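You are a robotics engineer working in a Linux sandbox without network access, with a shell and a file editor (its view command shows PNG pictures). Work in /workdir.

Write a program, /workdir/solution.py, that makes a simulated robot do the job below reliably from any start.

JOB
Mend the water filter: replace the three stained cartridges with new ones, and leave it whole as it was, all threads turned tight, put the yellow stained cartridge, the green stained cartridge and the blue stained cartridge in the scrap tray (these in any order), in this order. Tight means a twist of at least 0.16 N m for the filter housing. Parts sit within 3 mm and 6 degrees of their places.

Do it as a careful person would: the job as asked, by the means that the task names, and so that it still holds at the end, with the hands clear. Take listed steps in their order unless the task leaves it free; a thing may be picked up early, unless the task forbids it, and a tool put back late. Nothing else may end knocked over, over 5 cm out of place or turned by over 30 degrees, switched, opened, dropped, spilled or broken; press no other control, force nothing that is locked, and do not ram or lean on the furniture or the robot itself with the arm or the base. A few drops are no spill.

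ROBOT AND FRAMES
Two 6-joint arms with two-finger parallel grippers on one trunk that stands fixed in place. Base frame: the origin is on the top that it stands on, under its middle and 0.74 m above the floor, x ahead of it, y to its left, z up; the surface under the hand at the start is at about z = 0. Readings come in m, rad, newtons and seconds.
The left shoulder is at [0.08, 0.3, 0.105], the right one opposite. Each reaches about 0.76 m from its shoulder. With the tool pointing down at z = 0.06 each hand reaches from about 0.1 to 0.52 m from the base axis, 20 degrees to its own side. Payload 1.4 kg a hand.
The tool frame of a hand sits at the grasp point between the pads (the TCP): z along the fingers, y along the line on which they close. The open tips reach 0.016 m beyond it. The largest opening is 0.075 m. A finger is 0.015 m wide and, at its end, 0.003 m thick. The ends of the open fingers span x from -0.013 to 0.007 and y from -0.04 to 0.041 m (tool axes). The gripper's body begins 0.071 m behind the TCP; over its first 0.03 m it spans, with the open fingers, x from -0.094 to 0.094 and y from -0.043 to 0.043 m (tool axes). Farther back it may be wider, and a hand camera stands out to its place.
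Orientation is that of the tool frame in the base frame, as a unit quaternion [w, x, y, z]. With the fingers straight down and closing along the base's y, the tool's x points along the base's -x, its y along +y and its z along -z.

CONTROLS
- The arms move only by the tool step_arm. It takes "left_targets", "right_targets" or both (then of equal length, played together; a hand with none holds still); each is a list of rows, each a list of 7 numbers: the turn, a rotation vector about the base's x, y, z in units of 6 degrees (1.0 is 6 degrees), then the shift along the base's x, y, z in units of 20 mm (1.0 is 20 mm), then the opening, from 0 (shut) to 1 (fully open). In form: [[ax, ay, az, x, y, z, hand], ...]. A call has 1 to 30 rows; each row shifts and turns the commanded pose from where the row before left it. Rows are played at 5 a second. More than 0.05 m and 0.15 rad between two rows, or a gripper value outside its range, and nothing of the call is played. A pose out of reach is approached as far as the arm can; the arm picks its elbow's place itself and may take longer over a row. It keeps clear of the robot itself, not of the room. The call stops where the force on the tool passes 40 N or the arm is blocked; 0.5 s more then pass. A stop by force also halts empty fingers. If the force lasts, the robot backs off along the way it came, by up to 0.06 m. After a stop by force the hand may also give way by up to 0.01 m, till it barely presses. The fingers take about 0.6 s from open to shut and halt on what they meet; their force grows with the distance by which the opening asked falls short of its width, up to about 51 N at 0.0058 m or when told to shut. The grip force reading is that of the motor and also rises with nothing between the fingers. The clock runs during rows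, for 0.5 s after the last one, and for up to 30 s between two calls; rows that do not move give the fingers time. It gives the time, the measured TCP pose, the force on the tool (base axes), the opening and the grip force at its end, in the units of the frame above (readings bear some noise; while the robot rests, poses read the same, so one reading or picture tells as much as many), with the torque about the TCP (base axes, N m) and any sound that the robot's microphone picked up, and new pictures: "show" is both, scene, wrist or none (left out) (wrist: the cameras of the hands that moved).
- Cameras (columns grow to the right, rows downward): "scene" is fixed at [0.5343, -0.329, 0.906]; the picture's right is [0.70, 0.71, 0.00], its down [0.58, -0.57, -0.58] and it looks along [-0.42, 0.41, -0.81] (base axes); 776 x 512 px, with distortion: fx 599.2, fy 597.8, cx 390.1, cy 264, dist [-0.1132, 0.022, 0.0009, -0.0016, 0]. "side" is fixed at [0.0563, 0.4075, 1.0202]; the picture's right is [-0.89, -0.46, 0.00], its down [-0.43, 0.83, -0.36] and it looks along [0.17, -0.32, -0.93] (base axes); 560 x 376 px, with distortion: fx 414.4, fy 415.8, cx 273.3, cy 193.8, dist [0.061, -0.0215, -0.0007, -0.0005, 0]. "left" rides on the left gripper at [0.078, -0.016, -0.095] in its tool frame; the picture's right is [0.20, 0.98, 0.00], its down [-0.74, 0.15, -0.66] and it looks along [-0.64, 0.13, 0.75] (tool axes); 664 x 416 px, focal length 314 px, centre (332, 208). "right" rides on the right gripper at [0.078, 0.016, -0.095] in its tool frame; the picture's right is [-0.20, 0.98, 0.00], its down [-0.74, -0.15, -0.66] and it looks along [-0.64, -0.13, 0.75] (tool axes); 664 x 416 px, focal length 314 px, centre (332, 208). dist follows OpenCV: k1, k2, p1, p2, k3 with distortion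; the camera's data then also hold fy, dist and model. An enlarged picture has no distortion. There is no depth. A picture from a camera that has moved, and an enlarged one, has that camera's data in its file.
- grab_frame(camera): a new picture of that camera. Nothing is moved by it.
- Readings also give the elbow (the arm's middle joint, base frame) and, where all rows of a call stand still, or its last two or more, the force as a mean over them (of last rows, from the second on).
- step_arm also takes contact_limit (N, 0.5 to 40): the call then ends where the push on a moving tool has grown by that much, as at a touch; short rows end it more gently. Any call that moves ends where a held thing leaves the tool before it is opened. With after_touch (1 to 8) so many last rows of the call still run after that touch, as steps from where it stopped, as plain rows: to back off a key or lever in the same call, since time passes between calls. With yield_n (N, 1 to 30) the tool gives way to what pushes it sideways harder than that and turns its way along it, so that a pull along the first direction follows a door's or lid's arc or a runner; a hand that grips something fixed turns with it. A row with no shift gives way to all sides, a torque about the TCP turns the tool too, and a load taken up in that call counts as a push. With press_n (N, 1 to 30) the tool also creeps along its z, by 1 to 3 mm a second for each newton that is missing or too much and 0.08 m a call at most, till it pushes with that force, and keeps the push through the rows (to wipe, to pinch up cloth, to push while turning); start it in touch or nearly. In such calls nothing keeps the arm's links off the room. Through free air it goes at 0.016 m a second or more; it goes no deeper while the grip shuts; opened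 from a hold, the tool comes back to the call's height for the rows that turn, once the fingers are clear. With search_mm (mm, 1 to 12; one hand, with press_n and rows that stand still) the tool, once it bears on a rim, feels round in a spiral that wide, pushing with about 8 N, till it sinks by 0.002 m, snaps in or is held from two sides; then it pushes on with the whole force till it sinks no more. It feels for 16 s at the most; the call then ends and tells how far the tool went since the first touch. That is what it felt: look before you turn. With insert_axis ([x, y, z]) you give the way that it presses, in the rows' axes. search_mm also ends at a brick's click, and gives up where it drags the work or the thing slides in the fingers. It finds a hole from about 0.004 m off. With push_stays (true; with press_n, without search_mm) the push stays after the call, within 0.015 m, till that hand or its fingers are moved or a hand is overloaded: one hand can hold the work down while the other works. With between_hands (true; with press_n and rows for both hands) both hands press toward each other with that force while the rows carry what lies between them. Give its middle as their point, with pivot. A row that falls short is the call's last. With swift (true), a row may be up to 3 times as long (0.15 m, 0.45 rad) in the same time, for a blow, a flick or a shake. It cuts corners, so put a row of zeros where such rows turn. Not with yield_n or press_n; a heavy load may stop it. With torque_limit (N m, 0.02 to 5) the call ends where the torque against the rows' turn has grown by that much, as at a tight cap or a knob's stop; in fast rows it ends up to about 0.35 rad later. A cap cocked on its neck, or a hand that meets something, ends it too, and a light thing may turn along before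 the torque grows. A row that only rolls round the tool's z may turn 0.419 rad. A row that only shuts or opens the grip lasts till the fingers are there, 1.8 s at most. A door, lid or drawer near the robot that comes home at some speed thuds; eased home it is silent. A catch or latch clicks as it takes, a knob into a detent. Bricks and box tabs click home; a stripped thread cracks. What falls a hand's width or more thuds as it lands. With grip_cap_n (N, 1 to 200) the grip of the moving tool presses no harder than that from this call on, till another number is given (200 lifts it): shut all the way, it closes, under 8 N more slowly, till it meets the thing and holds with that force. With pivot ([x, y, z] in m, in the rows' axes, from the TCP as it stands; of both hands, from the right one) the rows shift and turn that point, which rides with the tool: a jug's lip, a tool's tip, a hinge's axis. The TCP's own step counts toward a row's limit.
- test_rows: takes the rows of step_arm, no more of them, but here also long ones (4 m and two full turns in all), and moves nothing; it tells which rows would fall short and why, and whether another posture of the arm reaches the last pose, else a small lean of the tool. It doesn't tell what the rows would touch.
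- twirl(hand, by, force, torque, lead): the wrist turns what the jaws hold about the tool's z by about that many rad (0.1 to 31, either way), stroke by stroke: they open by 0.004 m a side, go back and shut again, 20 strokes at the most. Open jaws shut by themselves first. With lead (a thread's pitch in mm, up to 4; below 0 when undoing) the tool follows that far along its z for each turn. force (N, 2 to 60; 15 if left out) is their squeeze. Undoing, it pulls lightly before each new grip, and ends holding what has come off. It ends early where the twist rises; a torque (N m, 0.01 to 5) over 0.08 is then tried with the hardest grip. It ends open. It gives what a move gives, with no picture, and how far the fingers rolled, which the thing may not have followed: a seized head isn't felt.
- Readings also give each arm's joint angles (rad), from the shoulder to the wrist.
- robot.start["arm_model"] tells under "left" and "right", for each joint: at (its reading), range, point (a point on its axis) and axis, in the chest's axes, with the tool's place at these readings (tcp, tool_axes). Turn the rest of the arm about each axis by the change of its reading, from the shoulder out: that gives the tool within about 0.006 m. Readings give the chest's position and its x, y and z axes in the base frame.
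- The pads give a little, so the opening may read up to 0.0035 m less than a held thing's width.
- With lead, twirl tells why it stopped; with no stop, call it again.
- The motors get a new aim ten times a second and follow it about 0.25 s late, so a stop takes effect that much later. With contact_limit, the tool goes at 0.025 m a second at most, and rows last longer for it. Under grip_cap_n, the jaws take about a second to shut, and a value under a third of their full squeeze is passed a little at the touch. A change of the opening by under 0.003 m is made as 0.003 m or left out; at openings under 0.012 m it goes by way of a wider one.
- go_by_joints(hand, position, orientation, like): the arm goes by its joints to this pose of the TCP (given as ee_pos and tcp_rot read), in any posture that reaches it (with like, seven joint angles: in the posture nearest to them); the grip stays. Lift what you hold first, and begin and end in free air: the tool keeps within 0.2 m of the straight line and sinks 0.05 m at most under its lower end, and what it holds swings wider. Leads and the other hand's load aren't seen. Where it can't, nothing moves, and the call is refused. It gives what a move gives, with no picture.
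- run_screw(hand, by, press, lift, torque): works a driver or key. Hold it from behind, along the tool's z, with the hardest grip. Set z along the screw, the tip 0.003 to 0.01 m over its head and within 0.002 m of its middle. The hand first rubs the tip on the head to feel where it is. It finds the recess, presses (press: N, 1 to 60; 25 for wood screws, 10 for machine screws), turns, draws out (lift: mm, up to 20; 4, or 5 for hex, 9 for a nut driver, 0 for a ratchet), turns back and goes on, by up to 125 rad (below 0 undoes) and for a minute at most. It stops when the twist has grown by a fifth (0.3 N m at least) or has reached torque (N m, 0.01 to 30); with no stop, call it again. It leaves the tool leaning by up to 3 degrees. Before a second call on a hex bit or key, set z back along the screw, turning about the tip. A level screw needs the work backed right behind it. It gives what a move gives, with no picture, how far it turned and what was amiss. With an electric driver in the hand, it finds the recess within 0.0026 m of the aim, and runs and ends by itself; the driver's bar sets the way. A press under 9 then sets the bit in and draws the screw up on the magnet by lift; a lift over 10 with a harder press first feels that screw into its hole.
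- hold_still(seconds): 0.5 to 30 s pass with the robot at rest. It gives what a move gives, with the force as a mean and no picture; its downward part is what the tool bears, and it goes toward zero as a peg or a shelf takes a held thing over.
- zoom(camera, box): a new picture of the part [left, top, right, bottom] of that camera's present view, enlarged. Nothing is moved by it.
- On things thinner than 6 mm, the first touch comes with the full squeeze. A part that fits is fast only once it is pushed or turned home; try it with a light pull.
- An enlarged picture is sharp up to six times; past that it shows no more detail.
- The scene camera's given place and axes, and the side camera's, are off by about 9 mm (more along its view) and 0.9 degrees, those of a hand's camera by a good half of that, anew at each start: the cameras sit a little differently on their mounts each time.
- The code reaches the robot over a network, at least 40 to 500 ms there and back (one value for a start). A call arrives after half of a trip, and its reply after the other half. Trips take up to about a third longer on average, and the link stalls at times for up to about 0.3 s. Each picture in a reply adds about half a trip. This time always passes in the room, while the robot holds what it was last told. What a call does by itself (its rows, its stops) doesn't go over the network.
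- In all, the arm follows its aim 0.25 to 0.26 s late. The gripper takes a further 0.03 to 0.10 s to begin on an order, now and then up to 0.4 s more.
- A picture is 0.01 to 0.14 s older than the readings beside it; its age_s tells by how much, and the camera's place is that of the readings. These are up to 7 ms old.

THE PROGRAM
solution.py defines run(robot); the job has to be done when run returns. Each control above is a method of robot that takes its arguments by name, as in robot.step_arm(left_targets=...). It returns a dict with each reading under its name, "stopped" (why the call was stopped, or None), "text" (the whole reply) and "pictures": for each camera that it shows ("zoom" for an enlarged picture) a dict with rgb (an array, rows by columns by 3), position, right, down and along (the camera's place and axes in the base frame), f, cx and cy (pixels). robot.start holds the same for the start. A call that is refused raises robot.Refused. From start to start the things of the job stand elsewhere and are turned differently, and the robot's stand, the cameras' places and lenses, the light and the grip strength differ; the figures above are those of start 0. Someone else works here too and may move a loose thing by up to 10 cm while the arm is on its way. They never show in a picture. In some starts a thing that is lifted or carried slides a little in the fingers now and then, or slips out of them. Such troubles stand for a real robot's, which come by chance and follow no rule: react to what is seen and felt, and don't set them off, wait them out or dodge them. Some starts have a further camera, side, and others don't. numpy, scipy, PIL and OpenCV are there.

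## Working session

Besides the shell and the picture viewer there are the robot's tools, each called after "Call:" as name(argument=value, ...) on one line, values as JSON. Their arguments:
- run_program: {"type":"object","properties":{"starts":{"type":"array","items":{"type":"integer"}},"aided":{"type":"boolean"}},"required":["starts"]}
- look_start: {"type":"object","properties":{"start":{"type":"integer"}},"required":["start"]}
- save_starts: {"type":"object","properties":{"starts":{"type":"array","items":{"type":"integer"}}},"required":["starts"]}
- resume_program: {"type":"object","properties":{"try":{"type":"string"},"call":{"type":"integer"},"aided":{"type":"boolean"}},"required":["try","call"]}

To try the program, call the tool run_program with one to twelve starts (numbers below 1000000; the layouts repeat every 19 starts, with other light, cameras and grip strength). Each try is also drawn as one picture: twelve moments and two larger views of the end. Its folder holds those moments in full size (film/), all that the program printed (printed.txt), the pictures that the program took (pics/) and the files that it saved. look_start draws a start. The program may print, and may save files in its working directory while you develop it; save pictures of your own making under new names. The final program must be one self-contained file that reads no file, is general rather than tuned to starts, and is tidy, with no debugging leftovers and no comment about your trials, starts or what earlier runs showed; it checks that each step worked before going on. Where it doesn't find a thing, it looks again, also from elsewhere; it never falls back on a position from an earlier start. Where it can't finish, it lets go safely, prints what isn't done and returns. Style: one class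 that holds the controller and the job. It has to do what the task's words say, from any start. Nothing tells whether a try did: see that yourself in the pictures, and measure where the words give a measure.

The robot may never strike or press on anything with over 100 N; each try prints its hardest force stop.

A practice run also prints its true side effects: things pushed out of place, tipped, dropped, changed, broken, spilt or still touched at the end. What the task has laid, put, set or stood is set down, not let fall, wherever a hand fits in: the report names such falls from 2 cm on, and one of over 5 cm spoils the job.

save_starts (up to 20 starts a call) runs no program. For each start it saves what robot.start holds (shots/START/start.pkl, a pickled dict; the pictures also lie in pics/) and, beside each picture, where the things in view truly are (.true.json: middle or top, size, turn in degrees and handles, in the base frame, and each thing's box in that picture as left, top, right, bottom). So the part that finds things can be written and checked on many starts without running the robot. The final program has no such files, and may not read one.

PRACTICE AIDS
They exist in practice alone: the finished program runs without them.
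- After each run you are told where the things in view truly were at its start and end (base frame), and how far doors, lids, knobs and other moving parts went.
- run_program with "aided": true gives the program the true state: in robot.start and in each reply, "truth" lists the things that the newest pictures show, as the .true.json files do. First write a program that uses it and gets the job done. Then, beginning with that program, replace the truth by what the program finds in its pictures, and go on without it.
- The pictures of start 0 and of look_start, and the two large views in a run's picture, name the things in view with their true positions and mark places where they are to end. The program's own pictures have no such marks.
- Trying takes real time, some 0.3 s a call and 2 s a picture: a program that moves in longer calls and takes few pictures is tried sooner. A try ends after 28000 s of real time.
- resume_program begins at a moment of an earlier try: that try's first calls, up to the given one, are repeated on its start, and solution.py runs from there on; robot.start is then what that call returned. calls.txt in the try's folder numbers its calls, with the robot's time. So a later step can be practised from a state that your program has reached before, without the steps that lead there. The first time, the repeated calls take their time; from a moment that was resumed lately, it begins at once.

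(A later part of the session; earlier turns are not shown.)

```bash
cd /workdir; sed -n 1,83p src/a_head.py; sed -n 190,496p src/b_vision.py
```

```text
"""Renew the three cartridges of the water filter, then put the stained ones in the scrap tray.

Every part is a stack of coloured round bands. The fixed cameras find the parts roughly; the hand
cameras, calibrated on the filter itself, measure them again before each grasp and each insertion.
Lengths are in metres, angles in radians.
"""
from functools import partial
from itertools import islice, product
from types import SimpleNamespace as Record

import cv2
import numpy as np
from scipy.optimize import least_squares
from scipy.spatial.transform import Rotation

UP = np.array([0., 0., 1.])
DEG = np.pi / 180

# The arms.
SIDES = {'left': 1, 'right': -1}
JOINT_LOW = np.array([-2.583, -1.536, .42, -1.536, .035, -2.059])
JOINT_HIGH = np.array([3.019, 2.059, 3.054, 1.536, 3.107, 2.059])
TOOL_DOWN = np.diag([-1., 1., -1.])
WRIST_TO_TCP = np.array([-.044, 0, -.1663])
FULL_GAP = .075
FINGERTIP = np.array([.0065, 0, .016])
# The right hand's picture of its fingers: each edge's column beside the tip, and its slope.
FINGER_EDGES = np.array([[[-2.95, -.57], [2.65, .46]], [[-3.45, -.03], [2.15, .8]]])
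FRICTION_LAG = np.array([.010, .018, .023, .026, .019, .019])
RUN_UP = np.array([.008, .012, .012, .012, .012, .012])
BACKLASH = .0025
FLEX = np.array([.0015, .002, .004])
# Spread of the calibration: joint offsets, shift of the base, place and turn of the camera, flex.
MODEL_SPREAD = np.r_[np.array([2.5, 1.5, 1.5, 3, 3, 3]) * DEG, .03, .025, .015,
                     [.006] * 3, [.012] * 3, .001, .002, .003]

SPINS = np.arange(24) * 15 * DEG
TILTS = np.array([25, 30, 20, 35, 15, 40, 8, 45, 0, 52]) * DEG
FALLEN_TILTS = np.array([55, 48, 62, 40, 70, 25, 90, -55, -48, -62, -40, -70, -90]) * DEG
REST_TURNS = np.array([65, 20, 105]) * DEG
SWEEP_TURNS = np.array([50, 0, -40, -80]) * DEG
TABLE_MIDDLE, TABLE_HALF = np.array([.25, 0, 0]), (.35, .55)

# How far a camera's given pose may be off: angle and distance.
FIXED_DOUBT, CORRECTED_DOUBT = (DEG, .012), (.3 * DEG, .003)
HAND_DOUBTS = (4.5 * DEG, .02), (2 * DEG, .012), (.15 * DEG, .0008)
# How far things may lie from where they are expected: three turns and three shifts.
STILL = np.zeros(6)
FILTER_SHIFTS = np.array([[0, 0, .015, .004, .004, 0], [0, 0, .04, .02, .02, 0],
                          [0, 0, .15, .035, .035, 0]])
ON_TABLE = np.array([.003, .003, .001, .015, .015, .0015])
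NEARBY = np.array([0, 0, 0, .003, .003, 0])
ON_STATION = np.array([.06, .06, .001, .003, .003, .006])
IN_FINGERS = np.array([.02, .07, .02, .005, .001, .005])
ANYHOW = np.array([.12, .12, .12, .012, .012, .005])

# The filter and its parts.
COLOURS = ('blue', 'green', 'yellow')
STATION_PITCH = .095
DECK = .034
NECK_HEIGHT = .012
SPIGOT_HEIGHT = .02
THREAD_PITCH = .003
THREAD_TURN = 760 * DEG
THREAD_RISE = THREAD_PITCH * THREAD_TURN / (2 * np.pi)
TIGHT_TWIST = .42
CARTRIDGE_RADIUS, CARTRIDGE_LENGTH = .018, .095
HOUSING_RADIUS, HOUSING_LENGTH = .029, .118
SQUEEZE, FINGER_ROOM = .0044, .02
TRAY_HALF, TRAY_RIM, TRAY_FLOOR = np.array([.1, .08]), .04, .004
# Base, tap, spout and leaflets as (centre, half size, rounding, lean), with x along the row.
FILTER_SOLIDS = [([-.027, 0, .017], [.165, .0525, .017], 0, 0),
                 ([-.167, -.021, .085], [0, 0, .085], .009, 0),
                 ([-.167, .013, .152], [0, .034, .018], .006, 0),
                 ([.23, -.165, .13], [.31, .04, .15], 0, .29),
                 ([-.8, -.165, .13], [.35, .04, .15], 0, .29)]
# Hue, its half width, and the least saturation.
HUES = {'yellow': (48, 10, .75), 'green': (119, 44, .38), 'blue': (226, 34, .38),
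        'red': (3, 12, .55), 'brown': (35, 15, .3)}


# ---------------------------------------------------------------- geometry

        vivid = ramp(saturation, .22, .32) * ramp(saturation, .92, .8) * ramp(value, .85, .7)
    return (ramp(np.abs((hue - centre + 180) % 360 - 180), half + 6, half) * vivid
            * ramp(value, .08, .16))


def make_view(picture, doubt, name):
    u, _, v = np.linalg.svd(np.column_stack([picture[k] for k in ('right', 'down', 'along')]))
    return Record(rgb=np.float32(picture['rgb']), eye=np.array(picture['position'], float),
                  axes=u @ v, focal=np.array([picture['f'], picture.get('fy', picture['f'])]),
                  centre=np.array([picture['cx'], picture['cy']]) - .5, doubt=doubt,
                  lens=np.array(picture.get('dist', np.zeros(5)), float),
                  name=name, maps={}, blinds=[])


def project(view, points):
    local = (points - view.eye) @ view.axes
    x, y = np.moveaxis(np.clip(local[..., :2] / np.maximum(local[..., 2:], 1e-6), -9, 9), -1, 0)
    if view.lens.any():
        k1, k2, p1, p2, k3 = view.lens
        r2 = np.minimum(x * x + y * y, 1)
        radial = 1 + r2 * (k1 + r2 * (k2 + r2 * k3))
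        x, y = (x * radial + 2 * p1 * x * y + p2 * (r2 + 2 * x * x),
                y * radial + p1 * (r2 + 2 * y * y) + 2 * p2 * x * y)
    return np.stack([x, y], -1) * view.focal + view.centre


def inside(view, pixels, border=1):
    return ((pixels > border) & (pixels < np.array(view.rgb.shape[1::-1]) - 1 - border)).all(-1)


def sample(image, pixels):
    flat, values = np.float32(pixels).reshape(1, -1, 2), [image[0, :0]]
    for first in range(0, flat.shape[1], 30000):
        values.append(cv2.remap(image, flat[:, first:first + 30000], None, cv2.INTER_LINEAR,
                                borderMode=cv2.BORDER_REPLICATE)[0])
    return np.concatenate(values).reshape(pixels.shape[:-1] + image.shape[2:])


def shows(view, colour, points):
    """How well the colour shows at the points; 0 outside the picture."""
    if colour not in view.maps:
        view.maps[colour] = np.float32(likeness(view.rgb, colour))
    pixels = project(view, points)
    return sample(view.maps[colour], pixels) * inside(view, pixels)


def visible(view, groups, blinds):
    """The probes that nothing hides, each group with its weight in place of its width."""
    points = np.vstack([group[0] for group in groups])
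    free = np.split(~hidden(points, view.eye, [*blinds, *view.blinds]),
                    np.cumsum([len(group[0]) for group in groups])[:-1])
    scale = view.focal[0] / np.linalg.norm(view.eye - points.mean(0))
    return [(points[mask], colour, wanted, ramp(width * scale, 1, 5))
            for (points, colour, wanted, width), mask in zip(groups, free) if mask.sum() > 1]


def part_probes(view, parts, others=()):
    groups = [group for item in parts for group in probes(view.eye, item)]
    return visible(view, groups, [*parts, *others])


def agreement(view, groups, place=lambda points: points):
    """From 0 to 1, for each way of placing the probes: how well they fit the picture."""
    logs, weights, wanted_weights = 0, 1e-6, 0
    for points, colour, wanted, weight in groups:
        points = place(points)
        seen = inside(view, project(view, points)).mean(-1)
        share = shows(view, colour, points).mean(-1) / np.maximum(seen, 1e-6)
        weight = weight * np.minimum(2 * seen, 1)
        logs = logs + weight * np.log(.08 + .92 * np.clip(share if wanted else 1 - share, 0, 1))
        weights, wanted_weights = weights + weight, wanted_weights + wanted * weight
    return np.exp(logs / weights) * ramp(wanted_weights, .5, 1.8)


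def match(view, groups_at, places):
    """Agreement at each of the places, with the probes that groups_at makes for a place nearby."""
    scores, cells = np.zeros(len(places)), np.round(places / .08)
    for cell in np.unique(cells, axis=0):
        members = (cells == cell).all(1)
        centre = places[members].mean(0)
        shifts = (places[members] - centre)[:, None]
        scores[members] = agreement(view, groups_at(centre), lambda points: points + shifts)
    return scores


def exposure(view, item, others):
    """A factor below 1 for a part that is partly hidden, since its colours then prove less."""
    points = np.vstack([group[0] for group in probes(view.eye, item)])
    free = inside(view, project(view, points)) & ~hidden(points, view.eye, [*others, *view.blinds])
    return .4 + .6 * ramp(free.mean(), .2, .9)


def changes(rgb, earlier):
    """From 0 to 1: where a picture differs from an earlier one."""
    ratio = np.log((cv2.GaussianBlur(rgb, (0, 0), 1.5) + 20)
                   / (cv2.GaussianBlur(earlier, (0, 0), 1.5) + 20))
    return np.float32(ramp(np.abs(ratio - np.median(ratio, (0, 1))).max(-1), .1, .25))


def sightings(view, bands, centres, axis, others, changed):
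    """The best few (score, part) for a thing along the axis with its middle at any centre."""
    ends = [centres + sign * (bands[-1][2] / 2 - .006) * axis for sign in (-1, 1)]
    hints = [shows(view, bands[0][3], end) * sample(changed, project(view, end)) for end in ends]
    centres = centres[np.maximum(*hints) > .3]
    scores = match(view, lambda at: part_probes(view, [centred(bands, at, axis)], others), centres)
    found = []
    while len(found) < 8 and scores.max(initial=0) > .45:
        item = centred(bands, centres[scores.argmax()], axis)
        found.append((scores.max() * exposure(view, item, others), item))
        scores[np.linalg.norm(centres - middle(item), axis=1) < .03] = 0
    return found


def sight_filter(view):
    """The best (score, foot of the middle station, heading of the row) in a picture."""
    step = .004
    feet = grid(TABLE_MIDDLE + DECK * UP, TABLE_HALF, step)
    shape = tuple(len(np.unique(feet[:, k])) for k in (0, 1))
    maps = []
    for colour in COLOURS:
        def groups_at(foot):
            return part_probes(view, [ring(colour, foot), part(HOUSING_BANDS, foot)])

        rim = feet[:, None] + .033 * heading(SPINS[::2])
        likely = shows(view, colour, rim).sum(1) > 1
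        scores = np.zeros(len(feet), np.float32)
        scores[likely] = match(view, groups_at, feet[likely])
        maps.append(np.log(.15 + cv2.dilate(scores.reshape(shape), np.ones((2, 2)))))
    best = (0, None, None)
    for angle in np.arange(0, 360, 2) * DEG:
        shift = np.round(STATION_PITCH / step * heading(angle)[:2]).astype(int)
        total = sum(np.roll(scores, shift * (1 - k), (0, 1)) for k, scores in enumerate(maps))
        if np.exp(total.max() / 3) - .15 > best[0]:
            best = (np.exp(total.max() / 3) - .15, feet[total.argmax()], angle)
    return best


def sight_tray(view, others, expected=None):
    """The (overlap, centre, heading) of the tray that best covers what is red in a picture."""
    floor = grid(TABLE_MIDDLE, np.add(TABLE_HALF, .15), .006)
    floor = floor[inside(view, project(view, floor))]
    floor = floor[~hidden(floor, view.eye, [*others, *view.blinds])]
    red, best = shows(view, 'red', floor), (0, None, None)
    if (red > .5).sum() < 150:
        return best
    anchor, steps = np.median(floor[red > .5], 0), np.arange(-.18, .18, .003)
    near = np.linalg.norm(floor - anchor, axis=1) < .25
    floor, red = floor[near], red[near]
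    rays = np.array([floor, floor + (view.eye - floor) * TRAY_RIM / view.eye[2]]) - anchor
    for angle in np.arange(60) * 3 * DEG:
        axes = about(2, angle)
        low, high = np.sort(rays @ axes, 0)[..., None]
        along, across = (np.float32((low[:, k] < steps + half) & (high[:, k] > steps - half))
                         for k, half in enumerate(TRAY_HALF))
        both = (along.T * red) @ across
        overlap = both / (red.sum() + along.T @ across - both)
        centres = anchor + steps[:, None, None] * axes[:, 0] + steps[:, None] * axes[:, 1]
        if expected:
            overlap -= np.minimum(np.linalg.norm(centres - expected.centre, axis=-1)
                                  + .3 * abs(np.sin(angle - expected.angle)), .1)
        if overlap.max() > best[0]:
            best = (overlap.max(), centres.reshape(-1, 3)[overlap.argmax()], angle)
    return best


def bare(view, places, radius):
    """Which places on the table show nothing but its colour for the radius around them."""
    offsets = np.vstack([share * radius * heading(SPINS[::3]) for share in (.2, .6, 1)])
    pixels = project(view, places[:, None] + offsets)
    colours = sample(cv2.GaussianBlur(view.rgb, (0, 0), 1), pixels) + 1
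    level = colours.sum(-1)
    tint, within = colours / level[..., None], inside(view, pixels)
    if within.sum() < 100:
        return np.zeros(len(places), bool)
    same = np.abs(tint - np.median(tint[within], 0)).max(-1) < .035
    return (within & same & (np.abs(np.log(level / np.median(level[within]))) < .6)).mean(1) > .9


def moved(points, pivot, motion):
    """Points after a turn about the pivot and a shift; motion may be a list of motions."""
    spin = np.swapaxes(turn(motion[..., :3]), -1, -2)
    return (points - pivot) @ spin + (pivot + motion[..., 3:])[..., None, :]


def unmoved(points, pivot, motion):
    return (points - pivot - motion[3:]) @ turn(motion[:3]) + pivot


def moved_part(item, pivot, motion):
    foot, tip = moved(np.array([item.foot, item.foot + item.axis]), pivot, motion)
    return part(item.bands, foot, tip - foot)


def coarse_motion(view, groups, pivot, prior):
    """A wide random search for the motion of the probes that best explains the colours."""
    random, weight = np.random.default_rng(0), np.linalg.inv(prior)
    mean, spread = np.zeros(6), prior
    for count in [3000] + [300] * 7:
        motions = random.multivariate_normal(mean, spread, count)
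        scores = (agreement(view, groups, lambda points: moved(points, pivot, motions))
                  * np.exp(-.01 * (motions @ weight * motions).sum(1)))
        best = motions[np.argsort(-scores)[:25]]
        mean, spread = best.mean(0), 1.4 * np.cov(best.T) + 1e-4 * prior
    return mean


def find_edges(view, parts, others, reach):
    """Seek each outline point within reach pixels: points, their pixels, normals, number sought."""
    steps = np.arange(-reach - 4, reach + 4.1, .5)
    count = len(steps) - 16
    found, sought = [(np.zeros((0, 3)), np.zeros((0, 2)), np.zeros((0, 2)))], 0
    for points, tangents, outward, colour, beyond in (
            edge for item in parts for edge in outlines(view.eye, item)):
        free = (inside(view, project(view, points), 3)
                & ~hidden(points, view.eye, [*parts, *others, *view.blinds]))
        if not free.any():
            continue
        points, pixels = points[free], project(view, points[free])
        along = unit(project(view, points + 1e-4 * tangents[free]) - pixels)
        normal = along[:, ::-1] * [-1, 1]
        normal *= np.sign(((project(view, points + 1e-4 * outward[free]) - pixels)
                           * normal).sum(1, keepdims=True))
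        lines = pixels[:, None] + steps[:, None] * normal[:, None]
        profile = sum(sample(view.rgb, lines + k * along[:, None]) for k in (-1, 0, 1)) / 3
        inner, outer = ((profile[:, k:k + count] + profile[:, k + 2:k + 2 + count]) / 2
                        for k in (3, 11))
        fits = likeness(inner, colour) * (likeness(outer, beyond) if beyond else 1)
        if colour != 'white':
            fits = fits * (1 - likeness(outer, colour))
        slope = np.linalg.norm(profile[:, 6:6 + count] - profile[:, 10:10 + count], axis=-1)
        score = (fits * np.minimum(slope, 40 + .25 * slope)
                 * np.exp(-.5 * (steps[8:-8] / (.9 * reach)) ** 2))
        rows, best = np.arange(len(points)), score.argmax(1)
        first, change = inner[rows, best][:, None], (outer - inner)[rows, best][:, None]
        window = profile[rows[:, None], best[:, None] + np.arange(4, 13)] - first
        crossed = np.clip((window * change).sum(-1) / ((change * change).sum(-1) + 1e-6), 0, 1)
        offset = steps[best + 8] + .5 * (.5 - crossed).sum(1)
        good = (score[rows, best] > 10) & (fits[rows, best] > .4) & (best > 0) & (best < count - 1)
        found.append((points[good], (pixels + offset[:, None] * normal)[good], normal[good]))
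        sought += len(points)
    return (*map(np.vstack, zip(*found)), sought)


def camera_spread(lever, doubt):
    """Covariance of the motion that a point at lever from a doubtful camera seems to make."""
    modes = np.diag(np.repeat(doubt, 3))
    modes[3:, :3] = np.cross(modes[:3, :3], lever).T
    return modes @ modes.T


def fit(view, parts, freedom, others=(), wide=False, axes=np.eye(3), pivot=None):
    """Lay the outlines of the parts on the edges of the picture.

    The motion found is shared between the parts, by their freedom along the axes, and the camera,
    by its doubt. The result holds the parts and the view, both corrected.
    """
    pivot = np.mean([middle(item) for item in parts], 0) if pivot is None else pivot
    modes = np.kron(np.eye(2), axes) * freedom
    prior = modes @ modes.T + camera_spread(pivot - view.eye, view.doubt)
    weight = np.linalg.inv(prior)
    motion = coarse_motion(view, part_probes(view, parts, others), pivot, prior) if wide else STILL

    def result(motion):
        own, seen = modes @ modes.T @ weight @ motion, Record(**vars(view))
        seen.eye = moved(unmoved(view.eye, pivot, motion), pivot, own)[0]
        seen.axes = turn(own[:3]) @ turn(motion[:3]).T @ view.axes
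        seen.blinds = [carried(seen_from(item, view.eye, view.axes), seen.eye, seen.axes)
                       for item in view.blinds]
        return own, seen, [moved_part(item, pivot, own) for item in parts]

    for reach in (10, 6, 4, 2.5, 2):
        own, seen, placed = result(motion)
        points, pixels, normals, sought = find_edges(seen, placed, others, reach)
        points = unmoved(points, pivot, own)
        for _ in range(5):
            trials = motion + np.vstack([STILL, 1e-5 * np.eye(6)])
            misses = ((project(view, moved(points, pivot, trials)) - pixels) * normals).sum(-1)
            slopes = (misses[1:] - misses[0]) / 1e-5
            weighted = slopes / (1 + (misses[0] / (.25 * reach)) ** 2) / 1.5 ** 2
            certainty = weighted @ slopes.T
            motion = motion - np.linalg.solve(certainty + weight,
                                              weighted @ misses[0] + weight @ motion)
    _, seen, placed = result(motion)
    edges = int((np.abs(misses[0]) < 1).sum())
    return Record(parts=placed, view=seen, pivot=pivot, certainty=certainty, edges=edges,
                  sought=sought, share=edges / max(sought, 1),
                  score=float(agreement(seen, part_probes(seen, placed, others))))


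def fingertips(brightest, side):
    """Pixels of both fingertips, from the brightest value that each pixel has shown; or None."""
    grey = cv2.GaussianBlur(np.float32(brightest), (0, 0), .7)
    level, down, tips = np.log(grey + 15), np.arange(2., 22, 2), []
    outward = np.repeat([[-2., 0], [2, 0], [0, -2]], len(down), 0)
    for sign, edges in zip((-1, 1), -side * FINGER_EDGES[::-side, ::-side]):
        outline = np.c_[np.r_[(edges[:, :1] + edges[:, 1:] * down).ravel(), .15 * (down - 11)],
                        np.r_[down, down, 0 * down]]
        spots = np.array(list(product(grey.shape[1] / 2 + sign * np.arange(50, 135, .5),
                                      grey.shape[0] / 2 - np.arange(-10, 100))))
        contrast = (sample(level, spots[:, None] + outline + outward)
                    - sample(level, spots[:, None] + outline - outward))
        x, y = spots[np.sqrt(np.maximum(contrast, 0)).mean(1).argmax()]
        column = cv2.getRectSubPix(grey, (1, 9), (x, y))[:, 0]
        low, span = column[-2:].mean(), max(column[:2].mean() - column[-2:].mean(), 1)
        tips.append(np.array([x, y - 4.5 + np.clip((column - low) / span, 0, 1).sum()]))
    across, drop = tips[1] - tips[0]
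    return np.array(tips) if 150 < across < 225 and abs(drop - .176 * side * across) < 7 else None
```

```bash
cd /workdir; sed -n 280,384p src/d_class.py
```

```text
    def survey(self):
        """Lists of views of the table: by the fixed cameras past the arms, then by the hands."""
        for outward in REST_TURNS:
            for arm in self.arms:
                self.rest(arm, outward)
            yield [self.fixed_view(name) for name in self.cameras]
        for arm in self.arms:
            self.make_room(arm)
            for outward in SWEEP_TURNS:
                self.rest(arm, outward, .19)
                yield [self.hand_view(arm)]

    def set_filter(self, centre, row):
        """Move the filter in the mind, and with it all that stands on its stations."""
        if self.centre is not None:
            axes = about(2, row - self.row)
            for thing in (thing for thing in self.things if thing.site == 'station'):
                thing.foot = centre + axes @ (thing.foot - self.centre)
                thing.axis = axes @ thing.axis
        self.centre, self.row = np.r_[centre[:2], DECK], row

    def find_filter(self):
        for views in self.survey():
            found = []
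            for view in views:
                _, centre, row = sight_filter(view)
                if centre is None:
                    continue
                seen = fit(self.enlarged(view, centre + .05 * UP, .15), whole_filter(centre, row),
                           FILTER_SHIFTS[2], wide=True)
                if seen.edges > 120 and seen.share > .35 and seen.score > .55:
                    found.append((seen.edges * seen.score * -view.axes[2, 2], seen.parts))
            if found:
                break
        else:
            raise RuntimeError('the filter was not found')
        self.set_filter(*filter_place(max(found, key=lambda pair: pair[0])[1]))
        for thing in (*self.housings.values(), *self.stained.values()):
            thing.foot, thing.site, thing.seated = self.station(thing.colour), 'station', True
        self.correct_cameras()

    def correct_cameras(self):
        """Correct the poses of the fixed cameras by how the filter looks to them."""
        for views in islice(self.survey(), len(REST_TURNS)):
            for whole in (view for view in views if view.doubt == FIXED_DOUBT):
                view = self.enlarged(whole, self.centre + .05 * UP, .17)
                seen = fit(view, self.filter_parts(), FILTER_SHIFTS[1], wide=True)
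                if seen.edges > 100 and seen.share > .35 and seen.score > .55:
                    camera, (there, row) = self.cameras[view.name], filter_place(seen.parts)
                    spin = about(2, self.row - row)
                    camera.turn = spin @ seen.view.axes @ view.axes.T
                    camera.shift = (self.centre + spin @ (seen.view.eye - there)
                                    - camera.turn @ view.eye)
                    camera.doubt = CORRECTED_DOUBT
            if all(camera.doubt == CORRECTED_DOUBT for camera in self.cameras.values()):
                break

    def find_tray(self):
        for views in self.survey():
            score, centre, angle = max((sight_tray(view, self.blinds()) for view in views),
                                       key=lambda found: found[0])
            if score > .5:
                self.tray = Record(centre=centre, angle=angle)
                if self.seek_tray(self.nearest_arm(centre)):
                    return
        raise RuntimeError('the scrap tray was not found')

    def candidates(self, view, thing, centre, half):
        """The best few (score, part) for where the thing may stand or, once moved, lie."""
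        others, solids = self.blinds(thing), self.solids(thing)
        spots = grid(centre * [1, 1, 0], half, .005)
        spots[:, 2] = self.floor(spots)
        lying, changed, found = [], np.ones(view.rgb.shape[:2], np.float32), []
        if thing.foot is not None:
            lying = heading(SPINS if thing.bands is HOUSING_BANDS else SPINS[:12])
        if thing.bands is HOUSING_BANDS and view.name in self.cameras:
            changed = changes(view.rgb, self.cameras[view.name].first)
        for (height, axes), on_deck in product(((thing.length / 2, [UP]), (thing.radius, lying)),
                                               (False, True)):
            centres = spots[(spots[:, 2] > TRAY_FLOOR) == on_deck] + height * UP
            centres = centres[distance(centres, solids) > thing.radius - .008]
            found += [(score * (1 - .3 * on_deck), item) for axis in axes for score, item
                      in sightings(view, thing.bands, centres, axis, others, changed)]
        best = []
        for score, item in sorted(found, key=lambda pair: -pair[0]):
            if score > .45 and not any(np.linalg.norm(middle(item) - middle(other)) < .03
                                       and upright(item) == upright(other) for _, other in best):
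                best.append((score, item))
        return best[:4]

    def examine(self, view, thing, guess):
        """How well, from 0 to 1, the thing fits near the guess, and the part that fits best."""
        score, share = (.45, .28) if self.in_tray(middle(guess)) else (.62, .45)
        guesses, freedom = [guess], ON_TABLE
        if not upright(guess) or guess.foot[2] > DECK / 2:
            freedom = ANYHOW
        if not upright(guess) and thing.bands is HOUSING_BANDS:
            guesses.append(centred(thing.bands, middle(guess), -guess.axis))
        for wide in (False, True):
            fits = [fit(view, [item], freedom, self.blinds(thing), wide) for item in guesses]
            seen = max(fits, key=lambda seen: seen.score + seen.share + .06 * (seen is fits[0]))
            if seen.score > score and seen.share > share and seen.edges > 25:
                return seen.score * seen.share, seen.parts[0]
        return 0, None
```

```bash
cd /workdir; sed -n 660,1143p src/d_class.py
```

```text
    def ways(self, arm, thing, grasp, target, rise, gap=None):
        """Tool poses that have the grasped thing at the target, for each spin, with their merit."""
        axes = frame(target.axis) @ about(2, SPINS) @ frame(grasp.axis).T
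        place = target.foot - axes @ grasp.foot
        heights = np.outer([0, rise / 2, rise], UP)[:, None]
        q = true_angles(arm.side, place + heights, axes, arm.model)
        merit = ramp(joint_margin(q).min(0), .05, .2)
        usable = merit > 0
        if usable.any():
            low = self.clearance(arm, q[:2, usable], [thing], False, gap or thing.opening).min(0)
            room = np.minimum(low, self.clearance(arm, q[2, usable], [thing], False))
            merit[usable] = np.minimum(merit[usable], ramp(room, .003, .022))
        merit *= 1 - .15 * np.abs(q[0, :, 4] - np.pi / 2) - .08 * np.abs(q[0, :, 5])
        return place, axes, q[2], merit

    def best_way(self, arm, thing, grasp, target, site):
        rise = self.rise(thing, site)
        place, axes, hover, merit = self.ways(arm, thing, grasp, target, rise)
        i = merit.argmax()
        if merit[i] <= 0:
            raise RuntimeError(f'the {arm.name} hand has no room for {thing.name}')
        return Record(place=place[i], axes=axes[i], hover=hover[i], above=place[i] + rise * UP)

    def merits(self, thing, target, site):
        """For each arm and grasp: how well the thing can be taken from the target or put there."""
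        rise = self.rise(thing, site)
        return np.array([[self.ways(arm, thing, grasp, target, rise)[3].max() * (1 - .02 * rank)
                          for rank, grasp in enumerate(grasps(thing))] for arm in self.arms])

    def seat(self, thing):
        return part(thing.bands, self.station(thing.colour) + self.seat_height(thing) * UP)

    def tray_places(self, thing):
        """Places in the tray, those first that have room around them and leave most to the rest."""
        axes = about(2, self.tray.angle)
        feet = self.tray.centre + grid(TRAY_FLOOR * UP, TRAY_HALF - .043, .018) @ axes.T
        others = [middle(other) for other in self.placed(thing)]
        room = np.linalg.norm((feet[:, None] - others)[..., :2], axis=-1).min(1)
        far = np.linalg.norm(feet - self.centre, axis=1)
        order = np.argsort(-np.minimum(room, .075) - .05 * far)
        return [part(thing.bands, feet[i]) for i in order if room[i] > .05]

    def table_places(self, thing):
        """Bare places on the table, those first that have room around them and are near."""
        feet = grid(TABLE_MIDDLE, (.25, .45), .025)
        free = np.any([bare(self.fixed_view(name), feet, thing.radius + .015)
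                       for name in self.cameras], 0)
        room = distance(feet + .02 * UP, self.solids(thing)) - thing.radius
        ahead = (feet - self.centre) @ heading(self.row + np.pi / 2)
        reach = np.min([np.linalg.norm((feet - arm_base(arm.side))[:, :2], axis=1)
                        for arm in self.arms], 0)
        cost = (np.linalg.norm(feet - self.station(thing.colour), axis=1)
                + [5, 2, 2] @ np.maximum([.07 - room, .22 - reach, .14 - ahead], 0))
        free &= (room > .025) & ~self.in_tray(feet, -.03) & (ahead > -.05)
        return [part(thing.bands, feet[i]) for i in np.argsort(cost) if free[i]]

    def plan(self, thing, targets, site, onward=None):
        """The (merit, arm, grasp, target) for a transfer; onward are the next goal's merits."""
        holder = [arm for arm in self.arms if arm.load is thing]
        source = None if holder else self.merits(thing, thing, thing.site)
        best = (0, None, None, None)
        for rank, target in enumerate(targets[:60]):
            if best[0] > .8 - .015 * rank:
                break
            there = self.merits(thing, target, site)
            if holder:
                arm, grasp = holder[0], holder[0].grasp
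                merit = self.ways(arm, thing, grasp, target, self.rise(thing, site))[3].max()
            else:
                both = np.minimum(source, there) + .01 * (source + there) * (source * there > 0)
                i, k = np.unravel_index(both.argmax(), both.shape)
                merit, arm, grasp = both[i, k], self.arms[i], grasps(thing)[k]
            if onward is not None:
                merit = min(merit, .05 + np.minimum(there, onward).max())
            if merit * (1 - .01 * rank) > best[0]:
                best = (merit * (1 - .01 * rank), arm, grasp, target)
        return best

    # ------------------------------------------------------------ handling

    def pick(self, arm, thing, grasp):
        if arm.load is thing:
            return
        self.inspect(arm, thing, self.best_way(arm, thing, grasp, thing, thing.site).hover)
        way = self.best_way(arm, thing, grasp, thing, thing.site)
        self.travel(arm, true_angles(arm.side, way.place + .055 * UP, way.axes, arm.model))
        shift, arm.gap = self.check(arm, thing), thing.opening
        self.approach(arm, way.place + shift, way.axes, .002)
        self.grip(arm, thing)
        grasp = seen_from(thing, *self.pose(arm))
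        grasp.foot[1] -= (grasp.foot - (grasp.foot @ grasp.axis) * grasp.axis)[1]
        if thing.site == 'station' and thing.bands is HOUSING_BANDS:
            thing.free = self.comes_up(arm, way.axes)
            if not thing.free:
                raise RuntimeError(f'{thing.name} is still on its thread')
        arm.load, arm.grasp, arm.first_grasp = thing, grasp, grasp
        thing.site, thing.seated = 'hand', False
        self.line(arm, way.above, way.axes, step=.01, learn=.3)
        if not self.holds(arm, thing):
            raise RuntimeError(f'{thing.name} slipped out of the fingers')

    def comes_up(self, arm, axes):
        """Pull lightly; tells whether what the fingers hold follows."""
        before = self.pose(arm)[0]
        for pull in (.011, .016, .021):
            self.line(arm, before + pull * UP, axes, step=.005, learn=0)
            risen = self.pose(arm)[0][2] - before[2] > .3 * pull
            if risen or self.read(arm, 'contact_force')[2] < -8:
                break
        return risen

    def load_height(self, arm, target):
        """How far the foot of the load still is above the target."""
        return (carried(arm.grasp, *self.pose(arm)).foot - target.foot)[2]

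    def lower(self, arm, way, target):
        """Let the load down until it sinks no more."""
        height = np.inf
        for push in (.002, .006, .01, .014):
            self.line(arm, way.place - push * UP, way.axes, step=.005, learn=0)
            before, height = height, self.load_height(arm, target)
            if before - height < .0015:
                break
        if height > .007:
            raise RuntimeError(f'{arm.load.name} does not come down')

    def release(self, arm, way, target, site):
        thing, left = arm.load, carried(arm.grasp, *self.pose(arm))
        self.set_fingers(arm, thing.opening)
        thing.foot, thing.axis, thing.site, arm.load = left.foot, target.axis, site, None
        self.line(arm, way.place + .06 * UP, way.axes, step=.01)
        arm.gap = FULL_GAP
        self.inspect(arm, thing, self.angles(arm))

    def set_down(self, arm, target, site):
        thing = arm.load
        self.travel(arm, self.best_way(arm, thing, arm.grasp, target, site).hover)
        view = self.hand_view(arm)
        if site == 'tray' and not (self.measure_tray(view) and self.in_tray(target.foot, .031)
                                   and all(other.site for other in self.things)):
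            raise RuntimeError('the place in the scrap tray is not where it was')
        way = self.best_way(arm, thing, arm.grasp, target, site)
        self.line(arm, way.place + .012 * UP, way.axes)
        self.lower(arm, way, target)
        self.release(arm, way, target, site)

    def line_up(self, arm, way, height):
        """Bring the load to that height over its seat, by what the hand camera shows of both."""
        for _ in range(4):
            self.approach(arm, way.place + height * UP, way.axes, .0012)
            self.measure_filter(self.hand_view(arm), close=True)
            target, load = self.seat(arm.load), carried(arm.grasp, *self.pose(arm))
            way.place, way.axes = upright_pose(arm.grasp, way.axes, target)
            if np.hypot(*(load.foot - target.foot)[:2]) < .0013 and load.axis[2] > np.cos(2 * DEG):
                break
        return target

    def insert(self, arm):
        """Put the load on its station: a cartridge over the spigot, a housing over the neck."""
        thing, visited = arm.load, []
        near = self.best_way(arm, thing, arm.grasp, self.seat(thing), 'station').hover
        blinds = [other for other in self.placed() if other.site != 'station']
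        points = self.station_marks(thing.colour)
        if not any(self.measure_filter(self.look(arm, points, blinds, near, visited))
                   for _ in range(3)):
            raise RuntimeError('the filter is not where it was')
        way = self.best_way(arm, thing, arm.grasp, self.seat(thing), 'station')
        entry = (NECK_HEIGHT - THREAD_RISE) if thing.bands is HOUSING_BANDS else SPIGOT_HEIGHT
        self.travel(arm, way.hover)
        for _ in range(3):
            target = self.line_up(arm, way, entry + .005)
            pressed = way.place + (entry - .011) * UP
            self.line(arm, pressed, way.axes, step=.004, learn=0)
            if self.load_height(arm, target) > max(entry - .006, entry / 2):
                self.wiggle(arm, pressed, way.axes)
            if self.load_height(arm, target) < max(entry - .006, entry / 2):
                if thing.bands is not HOUSING_BANDS:
                    self.lower(arm, way, target)
                return self.release(arm, way, target, 'station')
            self.line(arm, way.place + (entry + .015) * UP, way.axes, step=.005, learn=0)
        arm.lag = usual_lags()
        self.line(arm, way.above + .005 * UP, way.axes, step=.01)
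        self.park(thing, 'station')
        raise RuntimeError(f'{thing.name} did not go on its station')

    def wiggle(self, arm, place, axes):
        """Circle and twist the load a little while it bears lightly on a rim."""
        t = np.linspace(0, 1, 25)[1:]
        places = place + .004 * np.sin(np.pi * t)[:, None] * heading(4 * np.pi * t)
        twisted = about(2, .2 * np.sin(2 * np.pi * t)) @ axes
        self.drive(arm, true_angles(arm.side, places, twisted, arm.model), learn=0)

    def transfer(self, thing, site):
        """Bring the thing to its station or the tray, by way of the table if need be."""
        targets = [self.seat(thing)] if site == 'station' else self.tray_places(thing)
        merit, arm, grasp, target = self.plan(thing, targets, site)
        if merit <= .15 * .2 ** thing.detours and (thing.detours < 3 or thing.site == 'hand'):
            thing.detours += 1
            return self.park(thing, site)
        if not merit:
            raise RuntimeError(f'no way was found to move {thing.name}')
        self.pick(arm, thing, grasp)
        if site == 'station':
            return self.insert(arm)
        near = self.best_way(arm, thing, arm.grasp, target, site).hover
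        if not (self.seek_tray(arm, near) and all(other.site for other in self.things)):
            raise RuntimeError('the scrap tray is not where it was')
        merit, _, _, target = self.plan(thing, self.tray_places(thing), site)
        if merit:
            self.set_down(arm, target, site)

    def park(self, thing, site):
        """Stand the thing on the table, where it can be taken again for the given site."""
        goal = self.seat(thing) if site == 'station' else self.tray_places(thing)[0]
        merit, arm, grasp, target = self.plan(thing, self.table_places(thing), 'table',
                                              self.merits(thing, goal, site))
        if not merit:
            raise RuntimeError(f'no way was found to move {thing.name}')
        self.pick(arm, thing, grasp)
        self.set_down(arm, target, 'table')

    def stand_up(self, thing):
        """Stand a fallen thing on the table; first, if need be, drag it clear or lay it anew."""
        places = self.table_places(thing)[::2]
        plans = [self.plan(thing, places, 'table')]
        if plans[0][0] < .25:
            onward = np.max([self.merits(thing, place, 'table') for place in places[:60:6]], 0)
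            centres = np.array([place.foot for place in places]) + thing.radius * UP
            roomy = centres[distance(centres, self.solids(thing)) > .08]
            targets = [centred(thing.bands, centre, axis) for centre in roomy[::2]
                       for axis in heading(SPINS[::2])]
            plans.append(self.plan(thing, targets, 'table', onward))
        merit, arm, grasp, target = max(plans, key=lambda plan: plan[0] * (1 + (plan is plans[0])))
        if merit < .12 and thing.site != 'hand' and self.drag(thing):
            return
        if not merit:
            raise RuntimeError(f'no way was found to move {thing.name}')
        self.pick(arm, thing, grasp)
        self.set_down(arm, target, 'table')

    def plan_drag(self, thing, arms):
        """The arm, the pose just above the thing's back, and the shift that gives it most room."""
        way = Record(merit=0)
        for arm, tilt in product(arms, np.array([90, -90, 70, -70]) * DEG):
            grasp = grasp_of(thing, tilt, thing.length / 2, thing.radius + .032)
            place, axes, hover, merit = self.ways(arm, thing, grasp, thing, .04, thing.radius)
            merit *= ramp(-axes[:, 2, 2], .6, 1)
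            i = merit.argmax()
            if merit[i] > way.merit:
                way = Record(merit=merit[i], arm=arm, place=place[i], axes=axes[i], hover=hover[i])
        if not way.merit:
            return None
        shifts = np.arange(7)[:, None, None] * .01 * heading(SPINS)
        core = thing.foot + np.outer(np.linspace(.01, thing.length - .01, 5), thing.axis)
        room = distance(core + shifts[..., None, :], self.solids(thing))
        gain = (np.minimum(room, .07).mean(-1)
                - 9 * (room[0].min() - np.minimum.accumulate(room.min(-1))))
        q = true_angles(way.arm.side, way.place + shifts, way.axes, way.arm.model)
        hand = np.minimum(self.clearance(way.arm, q, [thing], gap=thing.radius), joint_margin(q))
        gain[np.minimum.accumulate(hand) < .002] = -1
        way.shift = shifts.reshape(-1, 3)[gain.argmax()]
        return way if gain.max() > gain[0, 0] + .003 else None

    def drag(self, thing):
        """Slide a lying thing clear under the fingertips; tells whether there was a way to."""
        way = self.plan_drag(thing, self.arms)
        if not way:
            return False
        arm = way.arm
        self.inspect(arm, thing, way.hover)
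        way = thing.fallen and self.plan_drag(thing, [arm])
        if not way:
            return True
        self.travel(arm, way.hover)
        self.set_fingers(arm, thing.radius)
        self.approach(arm, way.place + .012 * way.axes[:, 2], way.axes, .003)
        place, axes, _ = forward(arm.side, arm.command)
        self.send(arm, [inverse(arm.side, place + t * way.shift, axes)
                        for t in [0] * 8 + [*eased(20)]], press_n=3)
        self.realign(arm)
        self.line(arm, self.pose(arm)[0] + .05 * UP, way.axes, step=.006)
        thing.foot = thing.foot + way.shift
        self.set_fingers(arm, FULL_GAP)
        self.inspect(arm, thing, self.angles(arm))
        return True

    # ------------------------------------------------------------ the threads

    def plan_strokes(self, housing, arms):
        """The longest stroke that has room: the arm, the axes at its ends, and the way in."""
        best, target = Record(value=0), part(housing.bands, housing.foot)
        for arm, tilt in product(arms, TILTS[:7]):
            grasp = grasp_of(housing, tilt)
            _, axes, _, merit = self.ways(arm, housing, grasp, target, 0)
            _, _, hover, access = self.ways(arm, housing, grasp, target, .045)
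            for first, steps in product(range(len(SPINS)), range(3, 10)):
                span = np.arange(first, first + steps + 1) % len(SPINS)
                entry = span[access[span].argmax()]
                value = (min(merit[span].min(), 1.5 * access[entry], .5) * steps ** .7
                         * (1 - .5 * abs(tilt - 20 * DEG)) * (1 + .1 * merit[span].mean()))
                if value > best.value:
                    best = Record(value=value, arm=arm, ends=axes[span[[0, -1]]],
                                  entry=axes[entry], hover=hover[entry])
        if not best.value:
            raise RuntimeError(f'there is no room to turn {housing.name}')
        return best

    def wind(self, housing, way, amount):
        """Turn a housing by strokes, undoing it if way is 1; tells whether the thread ended."""
        strokes = self.plan_strokes(housing, self.arms)
        arm, turned, ended = strokes.arm, 0, False
        self.inspect(arm, housing, strokes.hover)
        strokes = self.plan_strokes(housing, [arm])
        first, last = strokes.ends[::way]
        self.travel(arm, strokes.hover)
        self.check(arm, housing)
        self.line(arm, housing.foot + housing.grip_height * UP, strokes.entry)
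        while turned < amount and not ended:
            place = housing.foot + housing.grip_height * UP
            self.line(arm, place, first, swing=.11)
            self.grip(arm, housing)
            housing.free = housing.tight = False
            before = self.pose(arm)[1]
            if way > 0 and housing.foot[2] < DECK + THREAD_RISE / 2:
                self.line(arm, place + .002 * UP, last, swing=.1, learn=0)
            else:
                ended = self.stroke(arm, place + (.003 if way > 0 else -.002) * UP, last, way)
            step = abs(turn_vector(self.pose(arm)[1] @ before.T)[2])
            height = housing.foot[2] + way * step * THREAD_PITCH / (2 * np.pi)
            housing.foot = np.r_[housing.foot[:2], np.clip(height, DECK, DECK + THREAD_RISE)]
            turned += step
            self.set_fingers(arm, FULL_GAP)
        self.line(arm, place, strokes.entry, swing=.11)
        self.line(arm, place + .04 * UP, strokes.entry)
        return arm, ended

    def stroke(self, arm, place, last, way):
        """Turn to the last axes, feeling into each rise of the twist; tells if the thread ends."""
        for _ in range(4):
            if way * turn_vector(last @ self.pose(arm)[1].T)[2] < .1:
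                break
            arrived = self.line(arm, place, last, swing=.075, learn=0, torque_limit=.3)
            if arrived and -way * self.read(arm, 'moment')[2] < TIGHT_TWIST - .1:
                break
            if self.meets_stop(arm, way):
                return True
        return False

    def meets_stop(self, arm, way):
        """Turn on in small steps; tells whether the twist rose as at the end of a thread."""
        felt = 0
        for count in range(7):
            place, axes, _ = forward(arm.side, arm.command)
            onward = inverse(arm.side, place, about(2, way * 3 * DEG) @ axes)
            if joint_margin(onward) < .01:
                break
            self.send(arm, [onward])
            twist = -way * self.read(arm, 'moment')[2]
            felt += twist * (twist > TIGHT_TWIST)
            if felt > 1.6 * TIGHT_TWIST:
                return True
            if count > 1 and twist < TIGHT_TWIST / 2:
                break
        return False

    def unscrew(self, housing):
        risen = (housing.foot[2] - DECK) / THREAD_PITCH * 2 * np.pi * (not housing.tight)
        self.wind(housing, 1, max(THREAD_TURN - risen, 0) + 2.2)
        housing.free = True

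    def tighten(self, housing):
        arm, tight = self.wind(housing, -1, THREAD_TURN + 2.5 * np.pi)
        self.inspect(arm, housing, self.angles(arm))
        if not (tight and housing.seated and housing.foot[2] < DECK + .002):
            housing.seated = housing.seated and housing.foot[2] < DECK + THREAD_RISE / 2
            raise RuntimeError(f'{housing.name} did not come tight')
        housing.tight, housing.foot, housing.axis = True, self.station(housing.colour), UP

    # ------------------------------------------------------------ the job

    def next_step(self):
        """The first thing that is still to do, or None."""
        if self.centre is None:
            return self.find_filter
        for arm in self.arms:
            if len(arm.sights) < 6:
                return partial(self.calibrate, arm)
        if not self.tray:
            return self.find_tray
        if any(thing.site is None for thing in self.things):
            return self.find_things
        held = [arm.load for arm in self.arms if arm.load]
        for thing in held or self.things:
            if thing.fallen and not (thing.site == 'tray' and thing is self.stained[thing.colour]):
                return partial(self.stand_up, thing)
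        for colour in COLOURS:
            housing, stained, new = self.housings[colour], self.stained[colour], self.new[colour]
            if housing.site == 'station' and not (housing.free or new.seated and housing.seated):
                return partial(self.unscrew, housing)
            if not new.seated:
                if housing.site in ('station', 'hand'):
                    return partial(self.park, housing, 'station')
                if stained.site in ('station', 'hand'):
                    return partial(self.park, stained, 'tray')
                return partial(self.transfer, new, 'station')
            if not housing.seated:
                return partial(self.transfer, housing, 'station')
            if not housing.tight:
                return partial(self.tighten, housing)
        for stained in held or self.stained.values():
            if stained.site != 'tray':
                return partial(self.transfer, stained, 'tray')
        return None

    def free_hands(self):
        """After a setback: note a lost load, let go of what is fixed, and rise into free air."""
        for arm in (arm for arm in self.arms if arm.rest is None):
            arm.lag = usual_lags()
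            if arm.load and not self.holds(arm, arm.load):
                arm.load.foot = carried(arm.grasp, *self.pose(arm)).foot
                arm.load.site, arm.load = None, None
            if not arm.load and arm.gap < FULL_GAP:
                self.set_fingers(arm, min(arm.gap + SQUEEZE + FINGER_ROOM, FULL_GAP))
            place, axes = self.pose(arm)
            q = true_angles(arm.side, place + np.outer(np.arange(1, 13) * .01, UP), axes, arm.model)
            q = np.vstack([self.angles(arm), q[np.cumprod(joint_margin(q) > .04) > 0]])
            self.drive(arm, q[:np.minimum(self.clearance(arm, q), .02).argmax() + 1], learn=0)
            arm.gap = arm.gap if arm.load else FULL_GAP

    def begin(self):
        for arm in self.arms:
            x, y, _ = self.pose(arm)[0]
            self.line(arm, np.array([x - .04, y, .2]), attitude(0., 20 * DEG))

    def attempt(self, step):
        """Take a step; tells whether it went without a setback."""
        try:
            step()
            return True
        except (RuntimeError, ValueError, IndexError) as setback:
            print(f'Setback: {setback}.')
            if step != self.free_hands:
                self.attempt(self.free_hands)
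            return False

    def not_done(self):
        left = [f'{new.name} is not in the filter' for new in self.new.values() if not new.seated]
        left += [f'{item.name} is not tight' for item in self.housings.values() if not item.tight]
        return left + [f'{stained.name} is not in the scrap tray'
                       for stained in self.stained.values() if stained.site != 'tray']

    def put_aside(self, arm):
        """Set the load down on the table, standing or lying, so that the job can be given up."""
        thing = arm.load
        places = self.table_places(thing)[:60:3]
        places += [centred(thing.bands, place.foot + thing.radius * UP, axis)
                   for place in places[:5] for axis in heading(SPINS[::3])]
        merit, _, _, target = self.plan(thing, places, 'table')
        if not merit:
            raise RuntimeError(f'no place was found for {thing.name}')
        self.set_down(arm, target, 'table')

    def work(self):
        setbacks = 0
        for _ in range(90):
            step = self.next_step()
            if step is None or setbacks > 20:
                break
            if not self.attempt(step):
                setbacks += 8 if step == self.find_things else 1
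        for arm, _ in product(self.arms, range(3)):
            if arm.load:
                self.attempt(partial(self.put_aside, arm))
        for arm in self.arms:
            self.attempt(partial(self.rest, arm))
        left = self.not_done()
        print(f"Not done: {'; '.join(left)}." if left else 'The job is done.')


def run(robot):
    mender = FilterMender(robot)
    mender.attempt(mender.begin)
    mender.work()
```

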